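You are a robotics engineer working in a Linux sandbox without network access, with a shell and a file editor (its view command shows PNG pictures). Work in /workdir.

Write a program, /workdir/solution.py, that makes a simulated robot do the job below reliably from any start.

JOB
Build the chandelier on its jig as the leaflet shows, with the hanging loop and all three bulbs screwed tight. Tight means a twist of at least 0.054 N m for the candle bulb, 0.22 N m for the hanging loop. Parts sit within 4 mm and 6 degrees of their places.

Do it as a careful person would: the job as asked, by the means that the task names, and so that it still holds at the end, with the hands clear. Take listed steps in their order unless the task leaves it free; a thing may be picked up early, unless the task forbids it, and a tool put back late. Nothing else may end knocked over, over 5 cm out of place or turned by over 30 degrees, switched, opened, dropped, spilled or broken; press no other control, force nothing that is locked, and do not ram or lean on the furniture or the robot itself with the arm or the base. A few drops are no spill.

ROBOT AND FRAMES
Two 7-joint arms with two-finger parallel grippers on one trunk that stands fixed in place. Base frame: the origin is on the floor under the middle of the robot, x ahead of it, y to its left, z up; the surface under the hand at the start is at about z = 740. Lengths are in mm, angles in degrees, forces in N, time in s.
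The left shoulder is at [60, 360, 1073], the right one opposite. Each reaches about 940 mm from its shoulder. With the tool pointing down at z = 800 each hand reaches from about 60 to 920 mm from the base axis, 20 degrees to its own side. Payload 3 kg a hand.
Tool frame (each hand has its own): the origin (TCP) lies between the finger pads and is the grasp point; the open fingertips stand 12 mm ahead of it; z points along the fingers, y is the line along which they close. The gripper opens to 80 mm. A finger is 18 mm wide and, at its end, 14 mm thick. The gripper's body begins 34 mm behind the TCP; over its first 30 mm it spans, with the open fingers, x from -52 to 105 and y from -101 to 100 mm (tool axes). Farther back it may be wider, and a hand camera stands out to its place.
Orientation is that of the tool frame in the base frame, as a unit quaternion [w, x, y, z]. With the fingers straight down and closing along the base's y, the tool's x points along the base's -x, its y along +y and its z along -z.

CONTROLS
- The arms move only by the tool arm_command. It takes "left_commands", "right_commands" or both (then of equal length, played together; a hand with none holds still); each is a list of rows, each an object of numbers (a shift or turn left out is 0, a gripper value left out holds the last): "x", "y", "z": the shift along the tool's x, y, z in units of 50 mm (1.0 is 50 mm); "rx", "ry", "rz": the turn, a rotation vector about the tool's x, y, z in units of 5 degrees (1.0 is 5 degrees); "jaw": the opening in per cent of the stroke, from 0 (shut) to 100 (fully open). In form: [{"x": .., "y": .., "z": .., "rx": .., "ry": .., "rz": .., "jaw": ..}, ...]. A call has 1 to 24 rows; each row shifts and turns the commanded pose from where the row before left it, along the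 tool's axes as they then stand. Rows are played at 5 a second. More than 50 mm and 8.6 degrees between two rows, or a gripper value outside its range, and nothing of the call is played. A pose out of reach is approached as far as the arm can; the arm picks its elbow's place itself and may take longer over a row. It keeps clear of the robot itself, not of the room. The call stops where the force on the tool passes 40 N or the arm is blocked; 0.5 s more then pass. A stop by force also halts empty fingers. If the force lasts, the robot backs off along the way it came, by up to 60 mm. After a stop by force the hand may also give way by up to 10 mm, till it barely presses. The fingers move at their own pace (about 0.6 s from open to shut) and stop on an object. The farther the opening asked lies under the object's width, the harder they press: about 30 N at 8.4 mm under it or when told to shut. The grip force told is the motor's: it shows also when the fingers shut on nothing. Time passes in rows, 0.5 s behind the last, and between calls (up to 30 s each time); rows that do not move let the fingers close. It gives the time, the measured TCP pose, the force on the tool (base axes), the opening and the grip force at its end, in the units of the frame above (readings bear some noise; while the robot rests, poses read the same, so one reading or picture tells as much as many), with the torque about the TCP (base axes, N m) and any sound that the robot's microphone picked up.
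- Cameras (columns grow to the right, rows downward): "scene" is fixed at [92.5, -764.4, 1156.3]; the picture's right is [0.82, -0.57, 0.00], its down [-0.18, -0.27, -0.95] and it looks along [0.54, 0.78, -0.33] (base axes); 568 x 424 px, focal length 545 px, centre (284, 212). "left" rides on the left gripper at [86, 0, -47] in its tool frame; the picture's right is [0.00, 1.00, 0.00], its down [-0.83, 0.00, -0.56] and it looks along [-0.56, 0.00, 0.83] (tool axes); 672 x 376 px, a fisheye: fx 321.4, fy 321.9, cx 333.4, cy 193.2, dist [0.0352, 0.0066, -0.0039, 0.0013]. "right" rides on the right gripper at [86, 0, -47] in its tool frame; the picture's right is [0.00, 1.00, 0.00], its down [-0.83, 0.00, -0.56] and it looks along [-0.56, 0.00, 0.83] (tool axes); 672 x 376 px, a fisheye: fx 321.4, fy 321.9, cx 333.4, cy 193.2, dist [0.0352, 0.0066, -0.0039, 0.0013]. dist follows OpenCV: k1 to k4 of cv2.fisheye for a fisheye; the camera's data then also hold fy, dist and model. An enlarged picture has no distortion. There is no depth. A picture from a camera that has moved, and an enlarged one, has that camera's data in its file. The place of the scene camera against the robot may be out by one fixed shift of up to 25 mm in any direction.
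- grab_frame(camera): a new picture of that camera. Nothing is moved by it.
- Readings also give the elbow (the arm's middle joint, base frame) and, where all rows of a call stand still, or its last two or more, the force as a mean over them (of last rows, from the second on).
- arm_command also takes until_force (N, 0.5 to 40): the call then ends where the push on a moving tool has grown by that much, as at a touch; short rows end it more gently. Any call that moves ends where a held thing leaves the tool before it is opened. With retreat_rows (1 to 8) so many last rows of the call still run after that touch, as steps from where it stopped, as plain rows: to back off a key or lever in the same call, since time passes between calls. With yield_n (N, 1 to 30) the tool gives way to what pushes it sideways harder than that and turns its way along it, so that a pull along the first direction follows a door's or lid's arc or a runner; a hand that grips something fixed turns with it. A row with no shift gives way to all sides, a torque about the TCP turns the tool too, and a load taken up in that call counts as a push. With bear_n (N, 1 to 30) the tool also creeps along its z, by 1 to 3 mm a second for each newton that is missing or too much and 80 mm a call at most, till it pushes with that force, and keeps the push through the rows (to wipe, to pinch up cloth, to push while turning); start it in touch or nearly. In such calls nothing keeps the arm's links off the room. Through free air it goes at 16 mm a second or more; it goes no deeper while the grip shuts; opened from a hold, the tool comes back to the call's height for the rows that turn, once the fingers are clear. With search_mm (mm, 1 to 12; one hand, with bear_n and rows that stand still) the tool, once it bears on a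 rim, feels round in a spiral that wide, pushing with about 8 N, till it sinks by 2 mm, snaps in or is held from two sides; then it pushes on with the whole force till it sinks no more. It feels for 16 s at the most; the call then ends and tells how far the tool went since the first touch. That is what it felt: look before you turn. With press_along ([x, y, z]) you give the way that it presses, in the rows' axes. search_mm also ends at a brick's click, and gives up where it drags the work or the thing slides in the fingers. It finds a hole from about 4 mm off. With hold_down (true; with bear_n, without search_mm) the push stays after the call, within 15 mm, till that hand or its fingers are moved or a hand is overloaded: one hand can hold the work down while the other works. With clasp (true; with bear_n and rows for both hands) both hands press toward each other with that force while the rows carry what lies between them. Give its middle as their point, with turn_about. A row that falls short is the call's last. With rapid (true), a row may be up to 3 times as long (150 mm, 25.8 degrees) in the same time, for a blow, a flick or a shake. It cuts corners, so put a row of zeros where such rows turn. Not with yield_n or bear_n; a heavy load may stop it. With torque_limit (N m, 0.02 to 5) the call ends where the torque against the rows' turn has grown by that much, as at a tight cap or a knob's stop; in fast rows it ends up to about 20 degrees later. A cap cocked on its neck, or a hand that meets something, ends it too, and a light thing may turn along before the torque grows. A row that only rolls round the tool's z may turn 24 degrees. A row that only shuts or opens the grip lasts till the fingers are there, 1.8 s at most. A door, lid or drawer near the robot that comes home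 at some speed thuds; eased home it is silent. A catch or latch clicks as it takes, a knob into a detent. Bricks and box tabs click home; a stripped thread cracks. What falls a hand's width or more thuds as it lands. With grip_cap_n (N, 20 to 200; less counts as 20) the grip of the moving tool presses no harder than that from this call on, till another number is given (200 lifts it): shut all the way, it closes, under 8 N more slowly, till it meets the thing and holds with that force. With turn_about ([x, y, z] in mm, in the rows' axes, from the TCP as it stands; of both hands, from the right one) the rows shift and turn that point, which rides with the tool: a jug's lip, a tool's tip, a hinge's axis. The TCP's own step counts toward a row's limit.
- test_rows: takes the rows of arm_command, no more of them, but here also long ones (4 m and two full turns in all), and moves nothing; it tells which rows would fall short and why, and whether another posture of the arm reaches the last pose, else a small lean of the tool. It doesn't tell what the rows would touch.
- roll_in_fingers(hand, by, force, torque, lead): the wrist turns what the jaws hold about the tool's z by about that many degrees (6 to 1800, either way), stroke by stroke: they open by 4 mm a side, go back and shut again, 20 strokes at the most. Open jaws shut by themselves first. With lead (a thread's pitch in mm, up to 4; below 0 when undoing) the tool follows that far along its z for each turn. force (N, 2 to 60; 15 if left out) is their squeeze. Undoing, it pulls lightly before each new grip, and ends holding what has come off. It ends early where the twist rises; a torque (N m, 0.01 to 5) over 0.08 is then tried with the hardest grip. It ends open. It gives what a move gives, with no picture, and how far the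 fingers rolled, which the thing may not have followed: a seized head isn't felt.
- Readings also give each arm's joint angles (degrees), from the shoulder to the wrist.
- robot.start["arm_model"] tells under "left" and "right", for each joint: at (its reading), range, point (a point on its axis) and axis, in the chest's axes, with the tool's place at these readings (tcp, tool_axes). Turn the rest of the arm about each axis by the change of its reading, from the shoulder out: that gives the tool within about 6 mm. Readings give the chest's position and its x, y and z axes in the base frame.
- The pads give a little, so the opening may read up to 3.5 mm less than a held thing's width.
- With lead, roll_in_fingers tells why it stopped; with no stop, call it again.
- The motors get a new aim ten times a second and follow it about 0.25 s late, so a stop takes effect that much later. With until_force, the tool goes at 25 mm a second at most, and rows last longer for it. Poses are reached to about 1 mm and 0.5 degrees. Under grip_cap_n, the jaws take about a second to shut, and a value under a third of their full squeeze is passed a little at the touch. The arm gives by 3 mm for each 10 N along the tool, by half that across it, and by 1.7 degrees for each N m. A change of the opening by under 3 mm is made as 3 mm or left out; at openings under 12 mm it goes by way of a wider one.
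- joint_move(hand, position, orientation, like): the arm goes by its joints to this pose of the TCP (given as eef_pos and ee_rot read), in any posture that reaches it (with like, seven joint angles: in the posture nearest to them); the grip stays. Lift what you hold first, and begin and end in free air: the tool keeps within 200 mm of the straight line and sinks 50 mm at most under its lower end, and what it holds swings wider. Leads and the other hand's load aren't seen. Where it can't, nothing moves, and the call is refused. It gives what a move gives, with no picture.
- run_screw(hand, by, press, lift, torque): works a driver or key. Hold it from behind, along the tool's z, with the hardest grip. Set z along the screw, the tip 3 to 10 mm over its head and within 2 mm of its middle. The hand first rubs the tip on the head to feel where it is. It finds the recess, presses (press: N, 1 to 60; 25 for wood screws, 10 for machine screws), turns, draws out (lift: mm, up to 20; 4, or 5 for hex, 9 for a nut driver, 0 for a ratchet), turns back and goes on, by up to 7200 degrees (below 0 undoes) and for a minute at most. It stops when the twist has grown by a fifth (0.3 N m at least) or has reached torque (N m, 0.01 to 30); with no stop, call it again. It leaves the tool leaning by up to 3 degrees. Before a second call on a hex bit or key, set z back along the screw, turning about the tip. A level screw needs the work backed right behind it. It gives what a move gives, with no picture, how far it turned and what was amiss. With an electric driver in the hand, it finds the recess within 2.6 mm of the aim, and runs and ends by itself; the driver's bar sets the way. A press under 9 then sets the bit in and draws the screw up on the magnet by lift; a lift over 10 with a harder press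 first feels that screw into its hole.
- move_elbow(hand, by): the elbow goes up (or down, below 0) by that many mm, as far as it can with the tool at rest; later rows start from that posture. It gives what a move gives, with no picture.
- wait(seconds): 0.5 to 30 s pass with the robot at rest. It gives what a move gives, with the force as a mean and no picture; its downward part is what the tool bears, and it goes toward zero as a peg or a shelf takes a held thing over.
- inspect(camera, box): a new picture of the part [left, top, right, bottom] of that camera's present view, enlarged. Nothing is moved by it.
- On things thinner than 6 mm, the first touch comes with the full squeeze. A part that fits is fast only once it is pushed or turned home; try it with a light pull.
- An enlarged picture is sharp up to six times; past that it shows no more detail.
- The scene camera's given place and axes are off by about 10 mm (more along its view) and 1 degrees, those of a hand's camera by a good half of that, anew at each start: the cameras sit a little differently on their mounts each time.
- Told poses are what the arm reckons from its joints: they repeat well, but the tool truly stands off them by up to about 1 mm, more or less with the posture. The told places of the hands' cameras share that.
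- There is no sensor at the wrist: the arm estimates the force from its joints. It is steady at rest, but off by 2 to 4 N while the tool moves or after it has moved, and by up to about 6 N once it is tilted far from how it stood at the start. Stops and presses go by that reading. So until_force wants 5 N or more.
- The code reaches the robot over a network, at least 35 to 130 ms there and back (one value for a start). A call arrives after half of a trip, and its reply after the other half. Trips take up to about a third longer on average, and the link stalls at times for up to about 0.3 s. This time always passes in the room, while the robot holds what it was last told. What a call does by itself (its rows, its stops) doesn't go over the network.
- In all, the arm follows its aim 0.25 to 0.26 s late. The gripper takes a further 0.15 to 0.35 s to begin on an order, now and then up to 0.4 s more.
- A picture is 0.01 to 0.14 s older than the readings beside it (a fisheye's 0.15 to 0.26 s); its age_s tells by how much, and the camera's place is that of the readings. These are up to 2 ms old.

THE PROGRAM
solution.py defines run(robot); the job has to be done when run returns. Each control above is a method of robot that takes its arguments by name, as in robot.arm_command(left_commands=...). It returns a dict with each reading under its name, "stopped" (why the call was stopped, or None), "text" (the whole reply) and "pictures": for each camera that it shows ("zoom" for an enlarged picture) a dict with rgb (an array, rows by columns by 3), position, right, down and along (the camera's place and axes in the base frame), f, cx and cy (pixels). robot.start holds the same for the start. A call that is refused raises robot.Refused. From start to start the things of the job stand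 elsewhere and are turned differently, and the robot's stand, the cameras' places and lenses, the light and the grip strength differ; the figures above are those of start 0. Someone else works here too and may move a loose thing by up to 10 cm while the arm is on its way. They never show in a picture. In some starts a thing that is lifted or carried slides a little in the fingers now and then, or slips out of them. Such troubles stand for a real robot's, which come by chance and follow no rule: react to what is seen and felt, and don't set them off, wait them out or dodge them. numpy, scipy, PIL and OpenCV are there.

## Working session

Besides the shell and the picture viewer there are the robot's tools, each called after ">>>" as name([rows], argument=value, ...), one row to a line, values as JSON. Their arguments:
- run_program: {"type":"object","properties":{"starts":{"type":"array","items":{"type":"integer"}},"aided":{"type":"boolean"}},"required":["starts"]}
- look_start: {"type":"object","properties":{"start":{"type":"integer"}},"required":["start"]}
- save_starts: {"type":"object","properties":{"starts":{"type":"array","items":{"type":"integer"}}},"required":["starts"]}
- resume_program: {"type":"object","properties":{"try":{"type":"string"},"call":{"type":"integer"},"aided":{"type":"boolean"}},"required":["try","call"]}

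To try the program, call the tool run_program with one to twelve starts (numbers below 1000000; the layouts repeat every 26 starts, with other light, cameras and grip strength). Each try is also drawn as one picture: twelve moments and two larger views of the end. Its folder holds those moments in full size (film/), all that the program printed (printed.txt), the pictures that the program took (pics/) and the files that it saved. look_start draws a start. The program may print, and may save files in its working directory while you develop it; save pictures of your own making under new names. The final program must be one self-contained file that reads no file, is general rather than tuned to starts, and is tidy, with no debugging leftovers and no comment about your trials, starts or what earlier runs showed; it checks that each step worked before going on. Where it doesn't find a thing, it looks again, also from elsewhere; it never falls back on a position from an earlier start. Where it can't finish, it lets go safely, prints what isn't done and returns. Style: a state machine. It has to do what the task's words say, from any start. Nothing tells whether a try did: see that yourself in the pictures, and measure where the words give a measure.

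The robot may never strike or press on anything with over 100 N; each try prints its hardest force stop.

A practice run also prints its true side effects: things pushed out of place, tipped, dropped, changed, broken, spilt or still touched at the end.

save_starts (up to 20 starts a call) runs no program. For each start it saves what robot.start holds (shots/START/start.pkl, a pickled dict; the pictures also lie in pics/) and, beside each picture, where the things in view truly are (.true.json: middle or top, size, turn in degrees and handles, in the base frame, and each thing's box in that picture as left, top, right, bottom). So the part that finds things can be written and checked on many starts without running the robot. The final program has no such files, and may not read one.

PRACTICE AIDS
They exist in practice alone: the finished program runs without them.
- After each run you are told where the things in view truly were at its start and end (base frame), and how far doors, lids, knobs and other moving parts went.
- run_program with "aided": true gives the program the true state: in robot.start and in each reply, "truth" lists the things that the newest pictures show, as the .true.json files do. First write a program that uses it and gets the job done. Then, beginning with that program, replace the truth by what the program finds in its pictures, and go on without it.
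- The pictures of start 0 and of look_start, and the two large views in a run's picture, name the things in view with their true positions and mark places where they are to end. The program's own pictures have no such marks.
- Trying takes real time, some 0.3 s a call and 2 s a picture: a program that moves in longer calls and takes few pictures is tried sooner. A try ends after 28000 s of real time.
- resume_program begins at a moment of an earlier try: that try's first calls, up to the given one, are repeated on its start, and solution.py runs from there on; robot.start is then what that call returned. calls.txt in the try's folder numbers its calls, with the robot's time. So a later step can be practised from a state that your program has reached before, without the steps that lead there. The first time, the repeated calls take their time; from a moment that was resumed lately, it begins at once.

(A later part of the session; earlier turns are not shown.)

```bash
cd /workdir; ls; wc -l src/*.py; cat build.py; ls tmp | head -100
```

```text
build.py
pics
runs
shots
solution.py
src
start0
tmp
  133 src/a_geometry.py
  212 src/b_shapes.py
  252 src/c_vision.py
  169 src/d_arm.py
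  113 src/e_room.py
  132 src/f_workshop.py
  146 src/g_calibration.py
  170 src/g_survey.py
  284 src/h_planning.py
  247 src/i_handling.py
  108 src/j_screwing.py
  194 src/k_machine.py
 2160 total
import sys,glob
parts=[open(f).read().rstrip('\n')+'\n' for f in sorted(glob.glob('/workdir/src/*.py'))]
parts+=[open('/workdir/tmp/'+f).read() for f in sys.argv[1:]]
src='\n\n'.join(parts)
compile(src,'solution.py','exec')
open('/workdir/solution.py','w').write(src)
print(len(src.split('\n')),'lines')
a.png
a0.png
a15.png
b.png
base.py
c.png
cal0.pkl
cal1.py
cal2.py
cal3.py
cal4.pkl
cal4.py
cal5.py
dev.py
full.py
g1.py
g2.py
g3.py
grid.py
ik1.py
jigs.pkl
lib.py
m.py
mont.py
o1.txt
o2.txt
opt.py
p1.py
p2.py
prof
s0.bak
scenes.png
show.py
stats.py
stock0.pkl
stock1.pkl
stock10.pkl
stock11.pkl
stock12.pkl
stock13.pkl
stock15.pkl
stock16.pkl
stock2.pkl
stock20.pkl
stock21.pkl
stock22.pkl
stock3.pkl
stock4.pkl
stock5.pkl
stock7.pkl
stock8.pkl
stock9.pkl
sv.py
t1.py
t10.py
t11.py
t12.py
t2.py
t3.py
t4.py
t5.py
t6.py
t7.py
t8.py
t9.py
top.py
vw.py
x0.py
x1.py
x2.py
x3.py
x4.py
x5.py
x6.py
```

```bash
cd /workdir; cat src/a_geometry.py src/b_shapes.py src/d_arm.py
```

```text
"""Builds the three-light chandelier on its jig, in the order of the leaflet.

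Lengths are in mm, angles in degrees, forces in N. Parts are found and measured with the hand
cameras, by fitting the outlines of their known shapes to the pictures.
"""
import math
from collections import Counter, namedtuple
from enum import Enum, auto
from functools import lru_cache, partial
from itertools import product

import cv2
import numpy as np
from scipy import ndimage
from scipy.optimize import least_squares
from scipy.spatial import Delaunay, cKDTree
from scipy.spatial.transform import Rotation

UP = np.array([0.0, 0.0, 1.0])
HANDS = ("left", "right")


class StepFailed(Exception):
    """A step did not work; it may be tried again."""


class CannotFinish(Exception):
    """The job cannot go on."""


# ---------------------------------------------------------------------------------------------
# Geometry
# ---------------------------------------------------------------------------------------------

def vec(*values):
    return np.array(values, float)


def unit(v):
    v = np.asarray(v, float)
    return v / np.maximum(np.linalg.norm(v, axis=-1, keepdims=True), 1e-9)


def across(v, axis):
    """The direction of what is left of v at right angles to the unit vector `axis`."""
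    return unit(v - (v * axis).sum(-1, keepdims=True) * axis)


def turn(rotvec):
    return Rotation.from_rotvec(rotvec, degrees=True).as_matrix()


def turn_of(matrix):
    return Rotation.from_matrix(matrix).as_rotvec(degrees=True)


def rot_x(angle):
    return turn([angle, 0, 0])


def rot_y(angle):
    return turn([0, angle, 0])


def rot_z(angle):
    return turn([0, 0, angle])


def heading(angle):
    return vec(math.cos(math.radians(angle)), math.sin(math.radians(angle)), 0)


def bearing(v):
    return math.degrees(math.atan2(v[1], v[0]))


def wrap(angle, period=360.0):
    return (angle + period / 2) % period - period / 2


def angle_between(a, b):
    return math.degrees(math.acos(np.clip(unit(a) @ unit(b), -1, 1)))


def aligning(a, b):
    """The least turn that takes direction a to direction b."""
    return turn(unit(np.cross(a, b)) * angle_between(a, b))


def flat_distance(a, b):
    return math.hypot(a[0] - b[0], a[1] - b[1])


class Pose:
    """A place and an orientation; `a * b` chains two poses, `a(points)` maps points."""

    def __init__(self, p=(0, 0, 0), R=None):
        self.p = np.array(p, float)
        self.R = np.eye(3) if R is None else np.array(R, float)

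    def __mul__(self, other):
        return Pose(self(other.p), self.R @ other.R)

    def __call__(self, points):
        return np.asarray(points, float) @ self.R.T + self.p

    def inverse(self):
        return Pose(-self.R.T @ self.p, self.R.T)

    def shifted(self, by):
        return Pose(self.p + by, self.R)

    def turned(self, R, about):
        return Pose(about + R @ (self.p - about), R @ self.R)

    def toward(self, other, share):
        return Pose(self.p + share * (other.p - self.p),
                    turn(share * turn_of(other.R @ self.R.T)) @ self.R)

    @property
    def axis(self):
        return self.R[:, 2]


def small_pose(six):
    return Pose(six[:3], turn(six[3:]))


def tool_rotation(azimuth, tilt=0.0):
    """Fingers down, the camera's side toward `azimuth` and raised by `tilt`."""
    return rot_z(azimuth) @ np.diag([1.0, -1.0, -1.0]) @ rot_y(tilt)


# ---------------------------------------------------------------------------------------------
# Shapes
# ---------------------------------------------------------------------------------------------

def dotted(a, b, spacing):
    count = max(1, round(np.linalg.norm(b - a) / spacing))
    points = a + np.outer((np.arange(count) + 0.5) / count, b - a)
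    return points, np.tile(unit(b - a), (count, 1))


def rim(polygon, spacing):
    """Points all round a polygon, its corners among them."""
    return np.concatenate([np.linspace(a, b, math.ceil(np.linalg.norm(b - a) / spacing), False)
                           for a, b in zip(polygon, np.roll(polygon, -1, 0))])


def circle(count):
    around = np.linspace(0, 2 * np.pi, count, False)
    return np.c_[np.cos(around), np.sin(around), 0 * around]


class Lathe:
    """A solid of revolution about z; its (radius, z) profile runs counter-clockwise."""
    CELL = 0.2

    def __init__(self, profile, creases=(), pose=None):
        self.profile = np.array(profile, float)
        self.creases = creases
        self.pose = pose or Pose()
        self.low = self.profile[:, 1].min() - 1
        cells = (self.profile - [0, self.low]) / self.CELL
        mask = np.zeros(cells.max(0).astype(int)[::-1] + 8, np.uint8)
        cv2.fillPoly(mask, [np.round(cells).astype(np.int32)], 1)
        self.mask = cv2.erode(mask, np.ones((5, 5), np.uint8)) > 0
        step = np.roll(self.profile, -1, 0) - self.profile
        self.normals = unit(np.c_[step[:, 1], -step[:, 0]])

    def contains(self, points):
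        row = ((points[..., 2] - self.low) / self.CELL + 0.5).astype(int)
        col = (np.hypot(points[..., 0], points[..., 1]) / self.CELL + 0.5).astype(int)
        rows, cols = self.mask.shape
        return self.mask[np.clip(row, 0, rows - 1), np.clip(col, 0, cols - 1)]

    def surface(self, spacing):
        return np.concatenate([r * circle(math.ceil(2 * np.pi * r / spacing) + 1) + UP * z
                               for r, z in rim(self.profile, spacing)])

    def outline(self, eye, spacing):
        """Points and tangents of the limbs and creases that face `eye`."""
        found = []
        reach, toward = math.hypot(eye[0], eye[1]), math.atan2(eye[1], eye[0])
        for i, (r, z) in enumerate(self.profile):
            r_next, z_next = self.profile[(i + 1) % len(self.profile)]
            nr, nz = self.normals[i]
            if abs(nr) * reach > 1e-6 and r + r_next > 0:
                cosine = (nr * r - nz * (eye[2] - z)) / (nr * reach)
                for side in (-1, 1) if abs(cosine) < 1 else ():
                    out = heading(math.degrees(toward + side * math.acos(cosine)))
                    found.append(dotted(out * r + UP * z, out * r_next + UP * z_next, spacing))
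            if r > 0:
                out = circle(max(8, int(2 * np.pi * r / spacing)))
                before, after = (n[0] * (out @ eye - r) + n[1] * (eye[2] - z) > 0
                                 for n in (self.normals[i - 1], self.normals[i]))
                out = out[before | after if i in self.creases else before ^ after]
                found.append((out * r + UP * z, np.cross(UP, out)))
        return found


class Prism:
    """A convex, counter-clockwise polygon drawn out along z."""

    def __init__(self, polygon, low, high, pose=None):
        self.polygon = np.array(polygon, float)
        self.low, self.high = low, high
        self.pose = pose or Pose()
        step = np.roll(self.polygon, -1, 0) - self.polygon
        self.normals = unit(np.c_[step[:, 1], -step[:, 0]])
        self.offsets = (self.normals * self.polygon).sum(1)

    def contains(self, points):
        within = (points[..., :2] @ self.normals.T < self.offsets - 0.4).all(-1)
        return within & (points[..., 2] > self.low + 0.4) & (points[..., 2] < self.high - 0.4)

    def surface(self, spacing):
        edge = rim(self.polygon, spacing)
        lines = [np.arange(low, high, spacing) for low, high in zip(edge.min(0), edge.max(0))]
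        face = np.stack(np.meshgrid(*lines), -1).reshape(-1, 2)
        face = face[(face @ self.normals.T < self.offsets - 1).all(1)]
        levels = np.linspace(self.low, self.high, math.ceil((self.high - self.low) / spacing) + 1)
        layers = [(edge, z) for z in levels] + [(face, self.low), (face, self.high)]
        return np.concatenate([np.c_[flat, np.full(len(flat), z)] for flat, z in layers])

    def outline(self, eye, spacing):
        found = []
        facing = self.normals @ eye[:2] > self.offsets
        for i, a in enumerate(self.polygon):
            b = self.polygon[(i + 1) % len(self.polygon)]
            if facing[i] != facing[i - 1]:
                found.append(dotted(vec(*a, self.low), vec(*a, self.high), spacing))
            for z, seen in ((self.low, eye[2] < self.low), (self.high, eye[2] > self.high)):
                if seen != facing[i]:
                    found.append(dotted(vec(*a, z), vec(*b, z), spacing))
        return found


class Shape:
    """Solids joined into one part. `bare` solids only hide things and give no edges."""

    def __init__(self, *solids, bare=(), clear=False):
        self.solids, self.bare, self.clear = solids, bare, clear
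        self.surfaces = {}
        points = self.surface(8)
        self.middle = (points.min(0) + points.max(0)) / 2
        self.radius = np.linalg.norm(points - self.middle, axis=1).max()

    def surface(self, spacing):
        if spacing not in self.surfaces:
            self.surfaces[spacing] = np.concatenate([solid.pose(solid.surface(spacing))
                                                     for solid in (*self.solids, *self.bare)])
        return self.surfaces[spacing]

    def hides(self, points):
        hidden = np.zeros(points.shape[:-1], bool)
        for solid in (*self.solids, *self.bare):
            hidden |= solid.contains(solid.pose.inverse()(points))
        return hidden

    def outline(self, eye, spacing):
        points, tangents = [], []
        for solid in self.solids:
            for p, t in solid.outline(solid.pose.inverse()(eye), spacing):
                points.append(solid.pose(p))
                tangents.append(t @ solid.pose.R.T)
        return np.concatenate(points), np.concatenate(tangents)


def tube(inner, outer, height, creases=(3,)):
    return Lathe([(inner, 0), (outer, 0), (outer, height), (inner, height)], creases)


def rod(a, b, radius):
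    a, b = np.array(a, float), np.array(b, float)
    length = np.linalg.norm(b - a)
    return Lathe([(0, 0), (radius, 0), (radius, length), (0, length)],
                 pose=Pose(a, aligning(UP, b - a)))


def block(x, y, z):
    return Prism([(x[0], y[0]), (x[1], y[0]), (x[1], y[1]), (x[0], y[1])], *z)


def torus(radius, thickness, pose):
    return Lathe(thickness * circle(12)[:, :2] + [radius, 0], pose=pose)


def fingers(width):
    """The two fingers in the tool's frame."""
    edge = width / 2
    sideways = Pose(R=[[0, 0, 1], [1, 0, 0], [0, 1, 0]])
    sections = ([(0, -9), (14, -9), (14, 10), (0, 10)],
                [(18, -27), (26, -27), (14, -9), (8, -9)],
                [(12, -45), (26, -45), (26, -27), (12, -27)])
    solids = []
    for section in sections:
        solids.append(Prism([(edge + y, z) for y, z in section], -10.5, 10.5, sideways))
        solids.append(Prism([(-edge - y, z) for y, z in section[::-1]], -10.5, 10.5, sideways))
    return Shape(*solids)


GRIPPER = Shape(
    Prism([(-34, -21), (-34, 21), (-50, 30), (-112, 33), (-112, -33), (-50, -30)], -103, 103,
          Pose(R=[[0, 1, 0], [0, 0, 1], [1, 0, 0]])),
    block((-53, -30), (-19, 19), (-83, -41)),
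    block((71, 109), (-15, 15), (-86, -43)),
    block((28, 80), (-13, 13), (-102, -68)),
    rod((0, 0, -250), (0, 0, -110), 47))

# The jig's frame lies on the table under the stem; a part's frame lies in its foot.
HUB_TOP, POCKET_RADIUS, STEM_TOP = 58.0, 24.0, 213.0
ARM_SPAN, POST_TOP, POST_SEAT = 100.0, 110.0, 55.0

PLATE, NEST = block((-64, 64), (-74, 74), (0, 12)), rod((0, 0, 0), (0, 0, 40), 50)
HEXAGON = Prism([46.19 * heading(30 + 60 * i)[:2] for i in range(6)], 28, HUB_TOP)
STEM = Lathe([(0, HUB_TOP), (5, HUB_TOP), (5, STEM_TOP - 17), (4.8, STEM_TOP - 16),
              (4.8, STEM_TOP - 0.8), (4, STEM_TOP), (0, STEM_TOP)])
POST = Lathe([(0, 42), (4, 42), (13, 50), (13, POST_SEAT), (8.5, POST_SEAT), (8.5, POST_TOP - 1),
              (7.7, POST_TOP), (6.7, POST_TOP), (6.7, POST_TOP - 12), (0, POST_TOP - 12)], (7,))
PEG = block((-ARM_SPAN - 7, -ARM_SPAN + 7), (-7, 7), (15, 48))
ARM_BENDS = ([(0, 44), (0, 20)], [(-16, 5), (-38, 5)], [(-51, 14), (-65, 34)], [(-76, 41), (-93, 41)])

SHAPES = {
    "jig": Shape(PLATE, HEXAGON, STEM, bare=(NEST,)),
    "hub": Shape(HEXAGON, STEM, bare=(PLATE, NEST)),
    "rack": Shape(block((-117, -83), (-97, 97), (0, 38)), block((-38, -18), (-97, 97), (0, 8))),
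    "strip": Shape(block((-20, 20), (-95, 95), (0, 15))),
    "leaflet": Shape(Prism([(0, -210), (2, -210), (2, 210), (0, 210)], 4, 305, Pose(R=rot_y(29.5)))),
    "arm": Shape(POST, PEG, *(rod((a[0], 0, a[1]), (b[0], 0, b[1]), 4.2) for a, b in ARM_BENDS)),
    "cover": Shape(Lathe([(5.5, 0), (41, 0), (41, 1.7), (35, 8.4), (24, 13.9), (12, 16.4), (12, 30),
                          (5.5, 30)], (6, 7))),
    "column": Shape(tube(5.5, 11, 75)),
    "collar": Shape(Lathe([(6.5, 0), (10, 0), (15, 3), (18, 8), (18, 16), (15, 21), (10, 24),
                           (6.5, 24)], (7,))),
    "loop": Shape(Lathe([(6, 0), (12.5, 0), (12.5, 14.5), (9.5, 18.2), (0, 18.2), (0, 12), (5, 12),
                         (5, 1)], (0, 1)), torus(14, 3, Pose((0, 0, 33), rot_y(90)))),
    "cup": Shape(Lathe([(9.3, 0), (30, 0), (30, 14), (28.8, 14), (28.8, 2), (9.3, 2)], (2, 5))),
    "sleeve": Shape(Lathe([(9.3, 0), (12.5, 0), (12.5, 51), (10.3, 51), (9.3, 50)], (2, 4))),
    "bulb": Shape(Lathe([(0, 0), (3, 0), (5.2, 2), (5.2, 14), (7, 14), (9.5, 20), (14.2, 29), (16, 36),
                         (16, 47), (13.3, 56), (7.5, 62), (2, 64), (0, 64)])),
    "shade": Shape(Lathe([(0, 0), (27, 0), (27, 110), (0, 110)]), clear=True),
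}


# ---------------------------------------------------------------------------------------------
# Arms
# ---------------------------------------------------------------------------------------------

UPPER_ARM, FOREARM, WRIST_OFFSET, HAND_LENGTH = 326.6, 392.8, 88.0, 207.0
FULL_SPAN, STROKE = 712.0, 80.0
ROLL_RANGE = (-203.0, 113.0)
CAMERA = Pose((86, 0, -47), rot_y(-34.15) @ rot_z(90))

Posture = namedtuple("Posture", "wrist elbow hinge span bend roll")


def stack(poses):
    return np.array([pose.p for pose in poses]), np.array([pose.R for pose in poses])


@lru_cache(maxsize=None)
def hand_surface(width):
    """Points on the gripper, in the tool's frame."""
    return np.concatenate([GRIPPER.surface(11), fingers(width).surface(5) + 2 * UP])


class Arm:
    """One arm with its gripper and its camera. Both arms share the latest readings."""

    def __init__(self, robot, name, readings):
        self.robot, self.name, self.readings = robot, name, readings
        self.side = 1 if name == "left" else -1
        chest = Pose(readings["chest position"], np.array(readings["chest axes"]).T)
        self.shoulder = chest(readings["arm_model"][name]["point"][0])
        self.fisheye = readings["pictures"][name]
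        self.mount, self.bias = Pose(), np.zeros(3)
        self.aim = self.pose
        self.load = self.grip = self.held_width = None
        self.parked = self.calibrated = False
        self.lane = (-np.inf, np.inf)
        self.trying, self.failures = None, []

    def read(self, what):
        return np.array(self.readings[f"{self.name}_{what}"], float)

    @property
    def pose(self):
        w, x, y, z = self.read("ee_rot")
        return Pose(self.read("eef_pos") - self.bias, Rotation.from_quat([x, y, z, w]).as_matrix())

    @property
    def width(self):
        return float(self.read("grip_width"))

    def take(self, part):
        self.load, self.grip, self.held_width = part, self.pose.inverse() * part.pose, self.width

    def holds(self):
        return self.width > max(self.held_width - 8, 0.5 * self.held_width)

    def surface(self):
        """Points on the gripper and on what it holds, in the tool's frame."""
        held = [self.grip(self.load.shape.surface(6))] if self.load else []
        return np.concatenate([hand_surface(round(self.width)), *held])

    def posture(self, places, rotations):
        """How the arm stands, elbow up, for arrays of tool places and orientations."""
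        along = rotations[:, :, 2]
        flange = places - HAND_LENGTH * along
        back = inward = across(self.shoulder - flange, along)
        for _ in range(5):
            wrist = flange + WRIST_OFFSET * back
            span = np.linalg.norm(wrist - self.shoulder, axis=1, keepdims=True)
            out = (wrist - self.shoulder) / span
            upward = across(UP, out)
            foot = (UPPER_ARM ** 2 - FOREARM ** 2 + span ** 2) / (2 * span)
            rise = np.sqrt(np.maximum(UPPER_ARM ** 2 - foot ** 2, 0))
            elbow = self.shoulder + foot * out + rise * upward
            line = unit(wrist - elbow)
            forearm = 0.978 * line - 0.21 * across(upward, line)
            steep = np.clip(8 * ((forearm * along).sum(1, keepdims=True) - 0.92), 0, None)
            back = across(steep * inward - forearm, along)
        bend = np.degrees(np.arctan2(-(forearm * back).sum(1), (forearm * along).sum(1)))
        x, y = ((back * rotations[:, :, i]).sum(1) for i in (0, 1))
        roll = wrap(self.side * np.degrees(np.arctan2(y, x)) + 45) - 45
        return Posture(wrist, elbow, np.cross(back, along), span[:, 0], bend, roll)

    def strain(self, poses):
        """For each tool pose a cost that grows toward the joints' limits; infinite past them."""
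        posture = self.posture(*stack(poses))
        slack = np.min([(FULL_SPAN - posture.span) / 25, (posture.span - 230) / 60,
                        (posture.bend + 15) / 20, (165 - posture.bend) / 20,
                        (posture.roll - ROLL_RANGE[0]) / 15, (ROLL_RANGE[1] - posture.roll) / 15], 0)
        return np.where(slack < 0, np.inf, 3 * np.exp(-np.abs(slack)) + posture.span / 1000)

    def misgivings(self, poses):
        """For each tool pose a cost for being like those at which a step has failed."""
        places, rotations = stack(poses)
        return sum(6.0 * ((np.linalg.norm(places - failed.p, axis=1) < 25)
                          & ((rotations * failed.R).sum((1, 2)) > 2.8)) for failed in self.failures)

    def call(self, control, **arguments):
        reply = getattr(self.robot, control)(**arguments)
        self.readings.update({key: value for key, value in reply.items() if key != "pictures"})
        return reply

    def rows(self, start, waypoints, shift=45.0, swing=8.0):
        rows = []
        for goal in waypoints:
            size = max(np.linalg.norm(goal.p - start.p) / shift,
                       np.linalg.norm(turn_of(goal.R @ start.R.T)) / swing)
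            count = max(1, math.ceil(size))
            steps = [start.toward(goal, i / count) for i in range(count + 1)]
            for before, after in zip(steps, steps[1:]):
                step = before.inverse() * after
                values = (*step.p / 50, *turn_of(step.R) / 5)
                rows.append(dict(zip(("x", "y", "z", "rx", "ry", "rz"), map(float, values))))
            start = goal
        return rows

    def play(self, rows, **options):
        """Plays rows; returns why they were stopped, if they were."""
        for first in range(0, len(rows), 24):
            commands = {f"{self.name}_commands": rows[first:first + 24]}
            stopped = self.call("arm_command", **commands, **options)["stopped"]
            if stopped:
                return stopped
        return None

    def reaches(self, waypoints):
        rows = self.rows(self.aim, waypoints, 1000.0, 40.0)
        if len(rows) > 24:
            rows = self.rows(self.aim, waypoints[::-math.ceil(len(rows) / 20)][::-1], 1000.0, 60.0)
        reply = self.robot.test_rows(**{f"{self.name}_commands": rows})
        return "fall short" not in reply["text"]

    def feel(self, *waypoints, shift=45.0, swing=8.0, **options):
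        """Moves through the waypoints; returns why the move was stopped, if it was."""
        stopped = self.play(self.rows(self.aim, waypoints, shift, swing), **options)
        strayed = np.linalg.norm(self.pose.p - waypoints[-1].p) > 3
        twisted = np.linalg.norm(turn_of(self.pose.R @ waypoints[-1].R.T)) > 2
        self.aim = self.pose if stopped or strayed or twisted else waypoints[-1]
        return stopped

    def move(self, *waypoints, **options):
        stopped = self.feel(*waypoints, **options)
        if stopped or np.linalg.norm(self.pose.p - waypoints[-1].p) > 6:
            raise StepFailed(f"the {self.name} arm did not get through: {stopped or 'out of reach'}")

    def settle(self, seconds=0.5):
        self.call("wait", seconds=seconds)

    def jaw(self, width, **options):
        self.play([{"jaw": float(np.clip(100 * width / STROKE, 0, 100))}], **options)

    def view(self, data):
        return View(data, self.mount, self.pose, self.width, self.bias)

    def frame(self):
        return self.view(self.call("grab_frame", camera=self.name)["pictures"][self.name])

    def zoom(self, points, margin):
        """An enlarged picture of these points and of `margin` mm around them."""
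        lens = Lens(self.fisheye, self.pose * CAMERA * self.mount)
        uv = lens.project(points)
        border = margin * lens.f / np.linalg.norm(np.mean(points, 0) - lens.pose.p)
        middle = (uv.min(0) + uv.max(0)) / 2
        half = np.maximum((uv.max(0) - uv.min(0)) / 2 + border, 30)
        low, high = np.maximum(middle - half, 0), np.minimum(middle + half, lens.size)
        if (high - low).min() < 20:
            raise StepFailed("the place is out of the camera's sight")
        box = [int(value) for value in (*low, *high)]
        return self.view(self.call("inspect", camera=self.name, box=box)["pictures"]["zoom"])
```

```bash
cd /workdir; cat src/c_vision.py src/e_room.py src/f_workshop.py
```

```text
# ---------------------------------------------------------------------------------------------
# Pictures and outline fitting
# ---------------------------------------------------------------------------------------------

def sample(image, uv):
    """The picture's values at any array of (column, row) places."""
    flat = uv.reshape(-1, 2).astype(np.float32)
    padded = np.concatenate([flat, np.zeros((-len(flat) % 1024, 2), np.float32)])
    values = cv2.remap(image, padded.reshape(-1, 1024, 2), None, cv2.INTER_LINEAR,
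                       borderMode=cv2.BORDER_REPLICATE)
    return values.reshape(-1, *image.shape[2:])[:len(flat)].reshape(uv.shape[:-1] + image.shape[2:])


# Each material's test on the logarithms of brightness, yellowness and redness.
MATERIALS = {
    "black": lambda bright, yellow, red: (bright < -0.8) & (yellow < 0.3),
    "brass": lambda bright, yellow, red: yellow > 0.36,
    "wood": lambda bright, yellow, red: (yellow > 0.14) & (red > 0.05),
    "cream": lambda bright, yellow, red: (abs(yellow - 0.13) < 0.095) & (red < 0.1) & (bright > -1),
    "white": lambda bright, yellow, red: bright > 0.05,
}


class Lens:
    """A pinhole or fisheye camera at a pose."""

    def __init__(self, data, pose):
        self.data, self.pose = data, pose
        self.f = data["f"]
        self.size = vec(data["rgb"].shape[1], data["rgb"].shape[0])

    def project(self, points):
        local = self.pose.inverse()(points)
        off = np.maximum(np.hypot(local[..., 0], local[..., 1]), 1e-9)
        if self.data.get("model") == "fisheye":
            angle = np.arctan2(off, local[..., 2])
            scale = angle * np.polyval([*self.data["dist"][::-1], 1], angle ** 2) / off
        else:
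            scale = 1 / np.maximum(local[..., 2], 1e-3)
        focal = vec(self.f, self.data.get("fy", self.f))
        return local[..., :2] * scale[..., None] * focal + vec(self.data["cx"], self.data["cy"])

    def shows(self, uv, margin=3):
        return ((uv > margin) & (uv < self.size - 1 - margin)).all(-1)


class View(Lens):
    """A hand camera's picture, with the camera's corrected pose and the tool's pose."""

    def __init__(self, data, mount, tool, width, bias):
        axes = np.array([data["right"], data["down"], data["along"]]).T
        self.told = Pose(data["position"] - bias, Rotation.from_matrix(axes).as_matrix())
        super().__init__(data, self.told * mount)
        self.rgb, self.tool, self.fingers = data["rgb"], tool, fingers(width)
        self.masks = {}

    @lru_cache(maxsize=16)
    def gradients(self, blur):
        """Slopes of brightness and of two colour differences, in units of a clear edge."""
        red, green, blue = np.sqrt(self.rgb.astype(np.float32) + 6).transpose(2, 0, 1)
        layers = np.dstack([(red + green + blue) / 3, 1.5 * (red + green - 2 * blue),
                            1.5 * (red - green)])
        layers = cv2.GaussianBlur(layers, (0, 0), blur)
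        slopes = np.stack([cv2.Sobel(layers, cv2.CV_32F, *order, scale=1 / 8)
                           for order in ((1, 0), (0, 1))])
        noise = np.median(np.abs(slopes[:, ::4, ::4]), axis=(0, 1, 2))
        slopes /= 6 * noise + 0.03 / blur
        return slopes

    def shows_material(self, material, uv):
        """Whether a material's colour, judged against the table's, is seen near these places."""
        if material not in self.masks:
            small = cv2.resize(self.rgb, None, fx=0.25, fy=0.25, interpolation=cv2.INTER_AREA)
            small = cv2.morphologyEx(cv2.blur(small, (3, 3)), cv2.MORPH_CLOSE, np.ones((15, 15)))
            table = cv2.resize(cv2.medianBlur(small, 25), self.rgb.shape[1::-1])
            ratio = (cv2.GaussianBlur(self.rgb, (0, 0), 1.5) + 6.0) / (table + 6.0)
            red, green, blue = np.log(ratio).transpose(2, 0, 1)
            mask = MATERIALS[material](green, green - blue, red - green).astype(np.uint8)
            self.masks[material] = cv2.dilate(cv2.erode(mask, np.ones((3, 3))), np.ones((13, 13)))
        return sample(self.masks[material], uv) > 0

    def edge_strength(self, uv, normals, blur):
        """How clearly an edge with these normals passes through these places (0 upward)."""
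        across, down = (sample(slope, uv) for slope in self.gradients(blur))
        nx, ny = normals[..., :1], normals[..., 1:]
        over = np.linalg.norm(across * nx + down * ny, axis=-1)
        along = np.linalg.norm(across * ny - down * nx, axis=-1)
        return np.maximum(over - 1.5 * np.maximum(along - 0.4, 0), 0)


SIGHT_STEPS = np.r_[0:12:0.6, 12:60:1.2, 60:250:4.0]
FINGER_STEPS = np.arange(70, 135, 2.0)
Fit = namedtuple("Fit", "pose score")


def picture_normals(view, pose, points, tangents):
    ends = view.project(pose([points, points + 0.1 * tangents]))
    return unit(ends[1] - ends[0])[:, ::-1] * (1, -1)


def visible_outline(shape, pose, view, others=(), spacing=1.0):
    """Outline points that the view shows, in the shape's frame, and their picture normals."""
    points, tangents = shape.outline(pose.inverse()(view.pose.p), spacing)
    world = pose(points)
    uv = view.project(world)
    keep = view.shows(uv, 6)
    toward = unit(view.pose.p - world)
    sight = world[:, None] + toward[:, None] * SIGHT_STEPS[:, None]
    for other, at in ((shape, pose), *others):
        offset = at(other.middle) - world
        along = np.clip((offset * toward).sum(1, keepdims=True), 0, None)
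        near = keep & (np.linalg.norm(offset - along * toward, axis=1) < other.radius)
        if not other.clear and near.any():
            keep[near] = ~other.hides(at.inverse()(sight[near])).any(1)
    near_hand = view.pose.p - toward[:, None] * FINGER_STEPS[:, None]
    nearer = FINGER_STEPS < np.linalg.norm(world - view.pose.p, axis=1)[:, None] + 2
    keep &= ~(view.fingers.hides(view.tool.inverse()(near_hand)) & nearer).any(1)
    return points[keep], picture_normals(view, pose, points[keep], tangents[keep])


def best_shift(view, uv, normals, reach):
    """The shift in the picture, up to `reach` pixels, that lays the outline on most edges."""
    step = 1.5 if reach < 14 else 3.0 if reach < 60 else 4.5
    line = np.arange(-math.ceil(reach / step), math.ceil(reach / step) + 1) * step
    shifts = np.stack(np.meshgrid(line, line), -1).reshape(-1, 2)
    shifts = shifts[np.hypot(*shifts.T) <= reach + step]
    some = slice(None, None, max(1, len(uv) // 130))
    strength = view.edge_strength(uv[some] + shifts[:, None], normals[some], step * 0.7)
    score = (strength / (strength + 1.5)).mean(1)
    return shifts[np.argmax(score * (1 - 0.15 * (np.hypot(*shifts.T) / reach) ** 2))]


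def nearest_edges(view, uv, normals, reach):
    """For each outline point the distance along its normal to the best edge, and its weight."""
    blur = 1.2 if reach < 6 else 2.1
    offsets = np.arange(-reach, reach + 0.1, 0.5)
    places = uv[:, None] + normals[:, None] * offsets[:, None]
    strength = view.edge_strength(places, normals[:, None], blur)
    peak = (strength[:, 1:-1] >= strength[:, :-2]) & (strength[:, 1:-1] > strength[:, 2:])
    merit = peak * strength[:, 1:-1] / (strength[:, 1:-1] + 1.5)
    best = np.argmax(merit * np.exp(-0.7 * (offsets[1:-1] / reach) ** 2), axis=1)
    rows = np.arange(len(uv))
    left, middle, right = (strength[rows, best + i] for i in range(3))
    between = 0.25 * (left - right) / np.minimum(left - 2 * middle + right, -1e-6)
    weight = peak[rows, best] * middle ** 2 / (middle ** 2 + 1.0)
    return offsets[best + 1] + np.clip(between, -0.5, 0.5), weight


def fit_shape(shape, views, guess, spread, frame=None, others=(), search=0.0):
    """Moves `guess` until the shape's outline lies on the edges in the views.

    `spread` holds the expected errors: shifts along and turns about the axes of `frame`.
    `search` is how far off (mm) the guess may be in the first view. The score is the share of
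    the outline that found an edge.
    """
    frame = frame or Pose(guess.p)
    spread = np.maximum(np.array(spread, float), 1e-3)
    local = frame.inverse() * guess
    change = np.zeros(6)

    def pose_at(six):
        return frame * small_pose(six) * local

    def slopes(view, points):
        uv = view.project(pose_at(change)(points))
        return uv, np.stack([(view.project(pose_at(change + 0.01 * e)(points)) - uv) / 0.01
                             for e in np.eye(6)], -1)

    def solve(rows, targets, weights):
        normal = rows.T @ (rows * weights[:, None]) + np.diag(spread ** -2.0)
        return np.linalg.solve(normal, rows.T @ (targets * weights) - change / spread ** 2)

    def outlines():
        seen = []
        for view in views:
            pixel = np.linalg.norm(view.pose.p - guess.p) / view.f
            points, normals = visible_outline(shape, pose_at(change), view, others,
                                              max(0.7, 2.5 * pixel))
            if len(points) >= 12:
                seen.append((view, points, normals, pixel))
        return seen

    if search:
        for view, points, normals, pixel in outlines()[:1]:
            uv, slope = slopes(view, points)
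            shift = best_shift(view, uv, normals, search / pixel)
            change += solve(slope.mean(0), shift, np.ones(2))
    score = 0.0
    for round_, reach in enumerate((9, 7, 5, 4, 3, 3, 2.5)):
        if round_ in (0, 2, 5):
            seen = outlines()
        if not seen:
            return Fit(guess, 0.0)
        rows, gaps, weights = [], [], []
        for view, points, normals, pixel in seen:
            uv, slope = slopes(view, points)
            gap, weight = nearest_edges(view, uv, normals, reach if pixel < 0.6 else 2 + reach / 5)
            rows.append(np.einsum("nij,ni->nj", slope, normals))
            gaps.append(gap)
            weights.append(weight)
        rows, gaps, weights = (np.concatenate(x) for x in (rows, gaps, weights))
        step = np.zeros(6)
        for _ in range(4):
            agree = 1 / (1 + ((gaps - rows @ step) / (0.35 * reach)) ** 2)
            step = solve(rows, gaps, 0.1 * weights * agree ** 2)
        change += step
        score = float(np.mean(weights * np.exp(-0.5 * ((gaps - rows @ step) / 1.3) ** 2)))
    return Fit(pose_at(change), score)


def nearest_views(views, point, count):
    """The views that show the point from nearest by; those with it near their edge come later."""
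    def remoteness(view):
        return np.linalg.norm(view.pose.p - point) + 120 * (not view.shows(view.project(point), 25))

    return sorted((view for view in views if view.shows(view.project(point), -25)),
                  key=remoteness)[:count]


@lru_cache(maxsize=2000)
def rough_outline(shape, direction, spacing):
    """The outline points and tangents that are seen from about this direction."""
    eye = shape.middle + 400 * unit(direction)
    points, tangents = shape.outline(eye, spacing)
    sight = points[:, None] + unit(eye - points)[:, None] * SIGHT_STEPS[:, None]
    keep = ~shape.hides(sight).any(1)
    return points[keep], tangents[keep]


def scan(shape, rests, places, views, step):
    """For each way of resting and each place, the share of the outline that lies on edges."""
    scores = np.zeros((len(rests), len(places)))
    tiles = np.unique(places[:, :2] // 80, axis=0, return_inverse=True)[1].ravel()
    for tile in np.unique(tiles):
        here = places[tiles == tile]
        middle = here.mean(0)
        nearest = nearest_views(views, middle, 6)
        for i, rest in enumerate(rests):
            found, sought, pose = 0.0, 20.0, rest.shifted(middle)
            for view in nearest:
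                eye = pose.inverse()(view.pose.p) - shape.middle
                points, tangents = rough_outline(shape, tuple(np.round(8 * unit(eye))), 1.5 * step)
                uv = view.project(rest(points) + here[:, None])
                blur = 0.6 * max(2, round(step * view.f / np.linalg.norm(view.pose.p - middle)))
                strength = view.edge_strength(uv, picture_normals(view, pose, points, tangents), blur)
                shown = view.shows(uv, 6)
                found += (shown * strength / (strength + 1.5)).sum(1)
                sought += shown.sum(1)
                if view is not nearest[0] and (found + 5 < 0.18 * sought).all():
                    break
            scores[i, tiles == tile] = found / sought
    return scores
# ---------------------------------------------------------------------------------------------
# Keeping clear of things
# ---------------------------------------------------------------------------------------------

TIGHT = 40.0


class Thing:
    """Something on the table or in a hand, with its shape and its last known pose."""

    def __init__(self, kind, pose, shape=None):
        self.kind, self.pose = kind, pose
        self.shape = shape or SHAPES[kind]

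    def surface(self, spacing):
        return self.pose(self.shape.surface(spacing))


class Relief:
    """The height of what stands over each spot of the table, widened by several margins."""
    CELL, CORNER, SIZE = 2.0, vec(0, -1000), (650, 1000)
    MARGINS, COSTS = (2.5, 5, 9, 14, 22), (np.inf, TIGHT, 5, 1.5, 0.5, 0)
    BALL = unit(np.vstack([circle(14), circle(12) - 0.6 * UP, circle(7) - 1.8 * UP, -UP]))

    def __init__(self, table, clouds):
        self.table = table
        self.height = np.zeros(self.SIZE, np.float32)
        for cloud in clouds:
            np.maximum.at(self.height, self.cells(cloud), cloud[:, 2])
        self.widened = {}

    def cells(self, points):
        index = ((points[..., :2] - self.CORNER) / self.CELL + 0.5).astype(int)
        return tuple(np.clip(index[..., i], 0, self.SIZE[i] - 1) for i in (0, 1))

    def over(self, points, margin):
        if margin not in self.widened:
            line = np.arange(-int(margin / self.CELL), int(margin / self.CELL) + 1) * self.CELL
            disc = (np.hypot(*np.meshgrid(line, line)) <= margin + 0.5).astype(np.uint8)
            self.widened[margin] = cv2.dilate(self.height, disc) + 0.6 * margin
        return self.widened[margin][self.cells(points)]

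    def swept(self, arm, poses, surface):
        """The hand's points and those of wrist and forearm, for each of the tool poses."""
        places, rotations = stack(poses)
        posture = arm.posture(places, rotations)
        balls = [posture.wrist + shift * posture.hinge for shift in (-55, 55)]
        balls += [posture.wrist + share * (posture.elbow - posture.wrist)
                  for share in (0, 0.15, 0.3, 0.45, 0.6, 0.8)]
        links = (np.stack(balls, 1)[:, :, None] + 68 * self.BALL).reshape(len(poses), -1, 3)
        hand = surface @ rotations.transpose(0, 2, 1) + places[:, None]
        return np.concatenate([hand, links], 1)

    def crowding(self, arm, poses, surface):
        """For each tool pose a cost that grows near things. Straight up from it is free, too."""
        costs = arm.strain(poses)
        able = np.flatnonzero(np.isfinite(costs))
        if len(able):
            points = self.swept(arm, [poses[i] for i in able], surface)
            free = sum((self.over(points, margin) < points[..., 2]).all(1)
                       for margin in self.MARGINS)
            costs[able] += np.array(self.COSTS)[free]
            gap = np.clip(0.15 * (np.linalg.norm(surface, axis=1) - 50), 0.5, None)
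            grounded = (points[:, :len(surface), 2] < self.table + gap).any(1)
            astray = ((points[..., 1] < arm.lane[0]) | (points[..., 1] > arm.lane[1])).any(1)
            costs[able[grounded | astray]] = np.inf
        return costs + arm.misgivings(poses)

    def lifts(self, arm, poses, surface, margin):
        """How far each tool pose has to rise to pass over everything."""
        points = self.swept(arm, poses, surface)
        ground = np.maximum(self.over(points, margin), self.table + margin)
        return (ground - points[..., 2]).max(1)


def lean_and_azimuth(arm, pose, roll=None):
    """Splits a tool orientation; the azimuth is the one that the wrist's last joint can take."""
    lean = aligning(-UP, pose.axis)
    azimuth = bearing((lean.T @ pose.R)[:, 0])
    roll = arm.posture(*stack([pose])).roll[0] if roll is None else roll
    near = 180 + wrap(bearing(arm.shoulder - pose.p) - 180) + arm.side * roll
    return vec(*turn_of(lean), near + wrap(azimuth - near))


def upper_hull(values):
    """The lowest line over the values that rises once and then falls."""
    return np.minimum(np.maximum.accumulate(values), np.maximum.accumulate(values[::-1])[::-1])


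def routes(arm, goal, relief):
    """Ways that rise, pass over all things and end straight above the goal; best first."""
    start, surface = arm.aim, arm.surface()
    first = np.r_[start.p, lean_and_azimuth(arm, start, arm.read("joint angles")[6])]
    last = np.r_[goal.p, lean_and_azimuth(arm, goal)]

    def drawn_in(state, by):
        inward = heading(bearing(arm.shoulder - state[:3]))
        return state + np.r_[by * inward, 0, 0, 0, 0]

    for margin in (22, 14, 9):
        for pull in (0, 60, 140, -100):
            stations = [first, drawn_in(first, pull), drawn_in(last, pull), last]
            states = [first]
            for a, b in zip(stations, stations[1:]):
                count = math.ceil(max(np.linalg.norm((b - a)[:2]) / 14, np.linalg.norm((b - a)[3:]) / 4))
                states += list(np.linspace(a, b, count + 1)[1:])
            poses = [Pose(s[:3], turn(s[3:6]) @ tool_rotation(s[6])) for s in states + [last]]
            lifts = np.maximum(relief.lifts(arm, poses, surface, margin), 0)
            heights = upper_hull(np.array([pose.p[2] for pose in poses]) + lifts)
            heights = ndimage.maximum_filter1d(heights, 3)
            poses = [Pose((*pose.p[:2], z), pose.R) for pose, z in zip(poses, heights)]
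            if np.isfinite(arm.strain(poses[1:])).all():
                yield [poses[0], *poses[:-1:2], poses[-1], poses[-1]]
# ---------------------------------------------------------------------------------------------
# The workshop: what is known of the table, and safe travel over it
# ---------------------------------------------------------------------------------------------

TABLE = 740.0
UNSEEN_HEIGHT, TALLEST_PART = 275.0, 112.0
PARKING_OFFSET = 470.0
FIXTURES = ("hub", "rack", "strip", "leaflet")


class Seat:
    """A part's place in the chandelier.

    `offset` is the part's pose on its host, `depth` how far it slides on to get there, and
    `thread` how far it is screwed on from there.
    """

    def __init__(self, kind, host, offset, depth, thread=0.0):
        self.kind, self.host, self.offset = kind, host, offset
        self.depth, self.thread = depth, thread
        self.part, self.done = None, False

    @property
    def base(self):
        return self.host.thing if isinstance(self.host, Seat) else self.host

    @property
    def goal(self):
        return self.base.pose * self.offset

    @property
    def thing(self):
        """The part that sits here, or a likeness of the one to come."""
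        return self.part or Thing(self.kind, self.goal)


def leaflet_steps(hub):
    """All seats in the order of the leaflet; of three alike, the farthest comes first."""
    def on_top(kind, host, height, top, thread=0.0):
        return Seat(kind, host, Pose(UP * (height + thread)), top - height - thread, thread)

    arms = [Seat("arm", hub, Pose((POCKET_RADIUS + ARM_SPAN) * heading(yaw) + 23 * UP, rot_z(yaw)), 20)
            for yaw in (0, 120, 240)]
    arms.sort(key=lambda seat: -seat.goal.p[0])
    stem = [on_top(kind, hub, height, STEM_TOP)
            for kind, height in (("cover", 71.5), ("column", 101.5), ("collar", 176.5))]
    loop = on_top("loop", hub, 200.5, STEM_TOP, 8)
    cups = [on_top("cup", arm, POST_SEAT, POST_TOP) for arm in arms]
    sleeves = [on_top("sleeve", arm, POST_SEAT + 2, POST_TOP) for arm in arms]
    bulbs = [on_top("bulb", arm, 96, POST_TOP, 8) for arm in arms]
    shades = [on_top("shade", cup, 2, 105) for cup in cups]
    return [*arms, *stem, loop, *cups, *sleeves, *bulbs, *shades]


class Workshop:
    def __init__(self, robot):
        readings = dict(robot.start)
        self.arms = [Arm(robot, name, readings) for name in HANDS]
        self.things, self.seats = [], []
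        self.hub = self.area = None
        self.floor = TABLE + UNSEEN_HEIGHT

    def lay_out(self):
        """Sets what follows from the survey: the seats, the table's extent and the arms' lanes."""
        self.seats = leaflet_steps(self.hub)
        self.floor = TABLE + TALLEST_PART
        self.area = Delaunay([thing.pose.p[:2] for thing in self.things])
        left, right = self.arms
        wall = max(left.shoulder[1] + 120, *(part.pose.p[1] + 140 for part in self.loose()))
        left.lane = (self.parking(right).p[1] + 125, wall)
        right.lane = (-np.inf, self.parking(left).p[1] - 125)

    def other(self, arm):
        return self.arms[1 - self.arms.index(arm)]

    def next_seat(self):
        return next((seat for seat in self.seats if not seat.done), None)

    def of_kind(self, kind):
        return [thing for thing in self.things if thing.kind == kind]

    def standing(self, *without):
        held = [arm.load for arm in self.arms]
        return [thing for thing in self.things if thing not in without and thing not in held]

    def loose(self):
        seated = [seat.part for seat in self.seats]
        return [thing for thing in self.standing(*seated) if thing.kind not in FIXTURES]

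    def around(self, thing):
        """The shapes and poses of the things that may hide this one."""
        held = [(arm.load.shape, arm.pose * arm.grip) for arm in self.arms
                if arm.load and arm.load is not thing]
        return held + [(other.shape, other.pose) for other in self.standing(thing)]

    def is_bare(self, places):
        """Whether no known thing takes up the table at these places."""
        clouds = [thing.surface(2.5) for thing in self.standing()]
        low = [cloud if thing.kind == "leaflet" else cloud[cloud[:, 2] < TABLE + 20]
               for thing, cloud in zip(self.standing(), clouds)]
        return Relief(TABLE, low).over(places, 2.5) < TABLE

    def relief(self, *extra):
        return Relief(self.floor, [*(thing.surface(2.5) for thing in self.standing()), *extra])

    def headroom(self, arm, pose):
        """How far the hand has to stay above this pose to be well clear of all things."""
        return max(0.0, self.relief().lifts(arm, [pose], arm.surface(), 22)[0])

    def parking(self, arm):
        aside = self.hub.pose.p[1] + PARKING_OFFSET * arm.side if self.hub else 300 * arm.side
        return Pose((300, aside, TABLE + 340), tool_rotation(180))

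    def park(self, arm):
        if not arm.parked:
            self.fly(arm, self.parking(arm))
            arm.parked = True

    def travel(self, arm, goal):
        """Takes the hand over all things to the goal, with the other hand out of the way."""
        self.park(self.other(arm))
        self.fly(arm, goal)

    def fly(self, arm, goal, mind_other=True):
        arm.parked = False
        other = self.other(arm)
        relief = self.relief(other.pose(other.surface())) if mind_other else self.relief()
        for way in routes(arm, goal, relief):
            if arm.reaches([*way, goal]):
                arm.move(*way, goal.shifted(UP * min(70, way[-1].p[2] - goal.p[2])))
                return arm.move(goal, goal, shift=20)
        raise StepFailed(f"no way for the {arm.name} arm")
```

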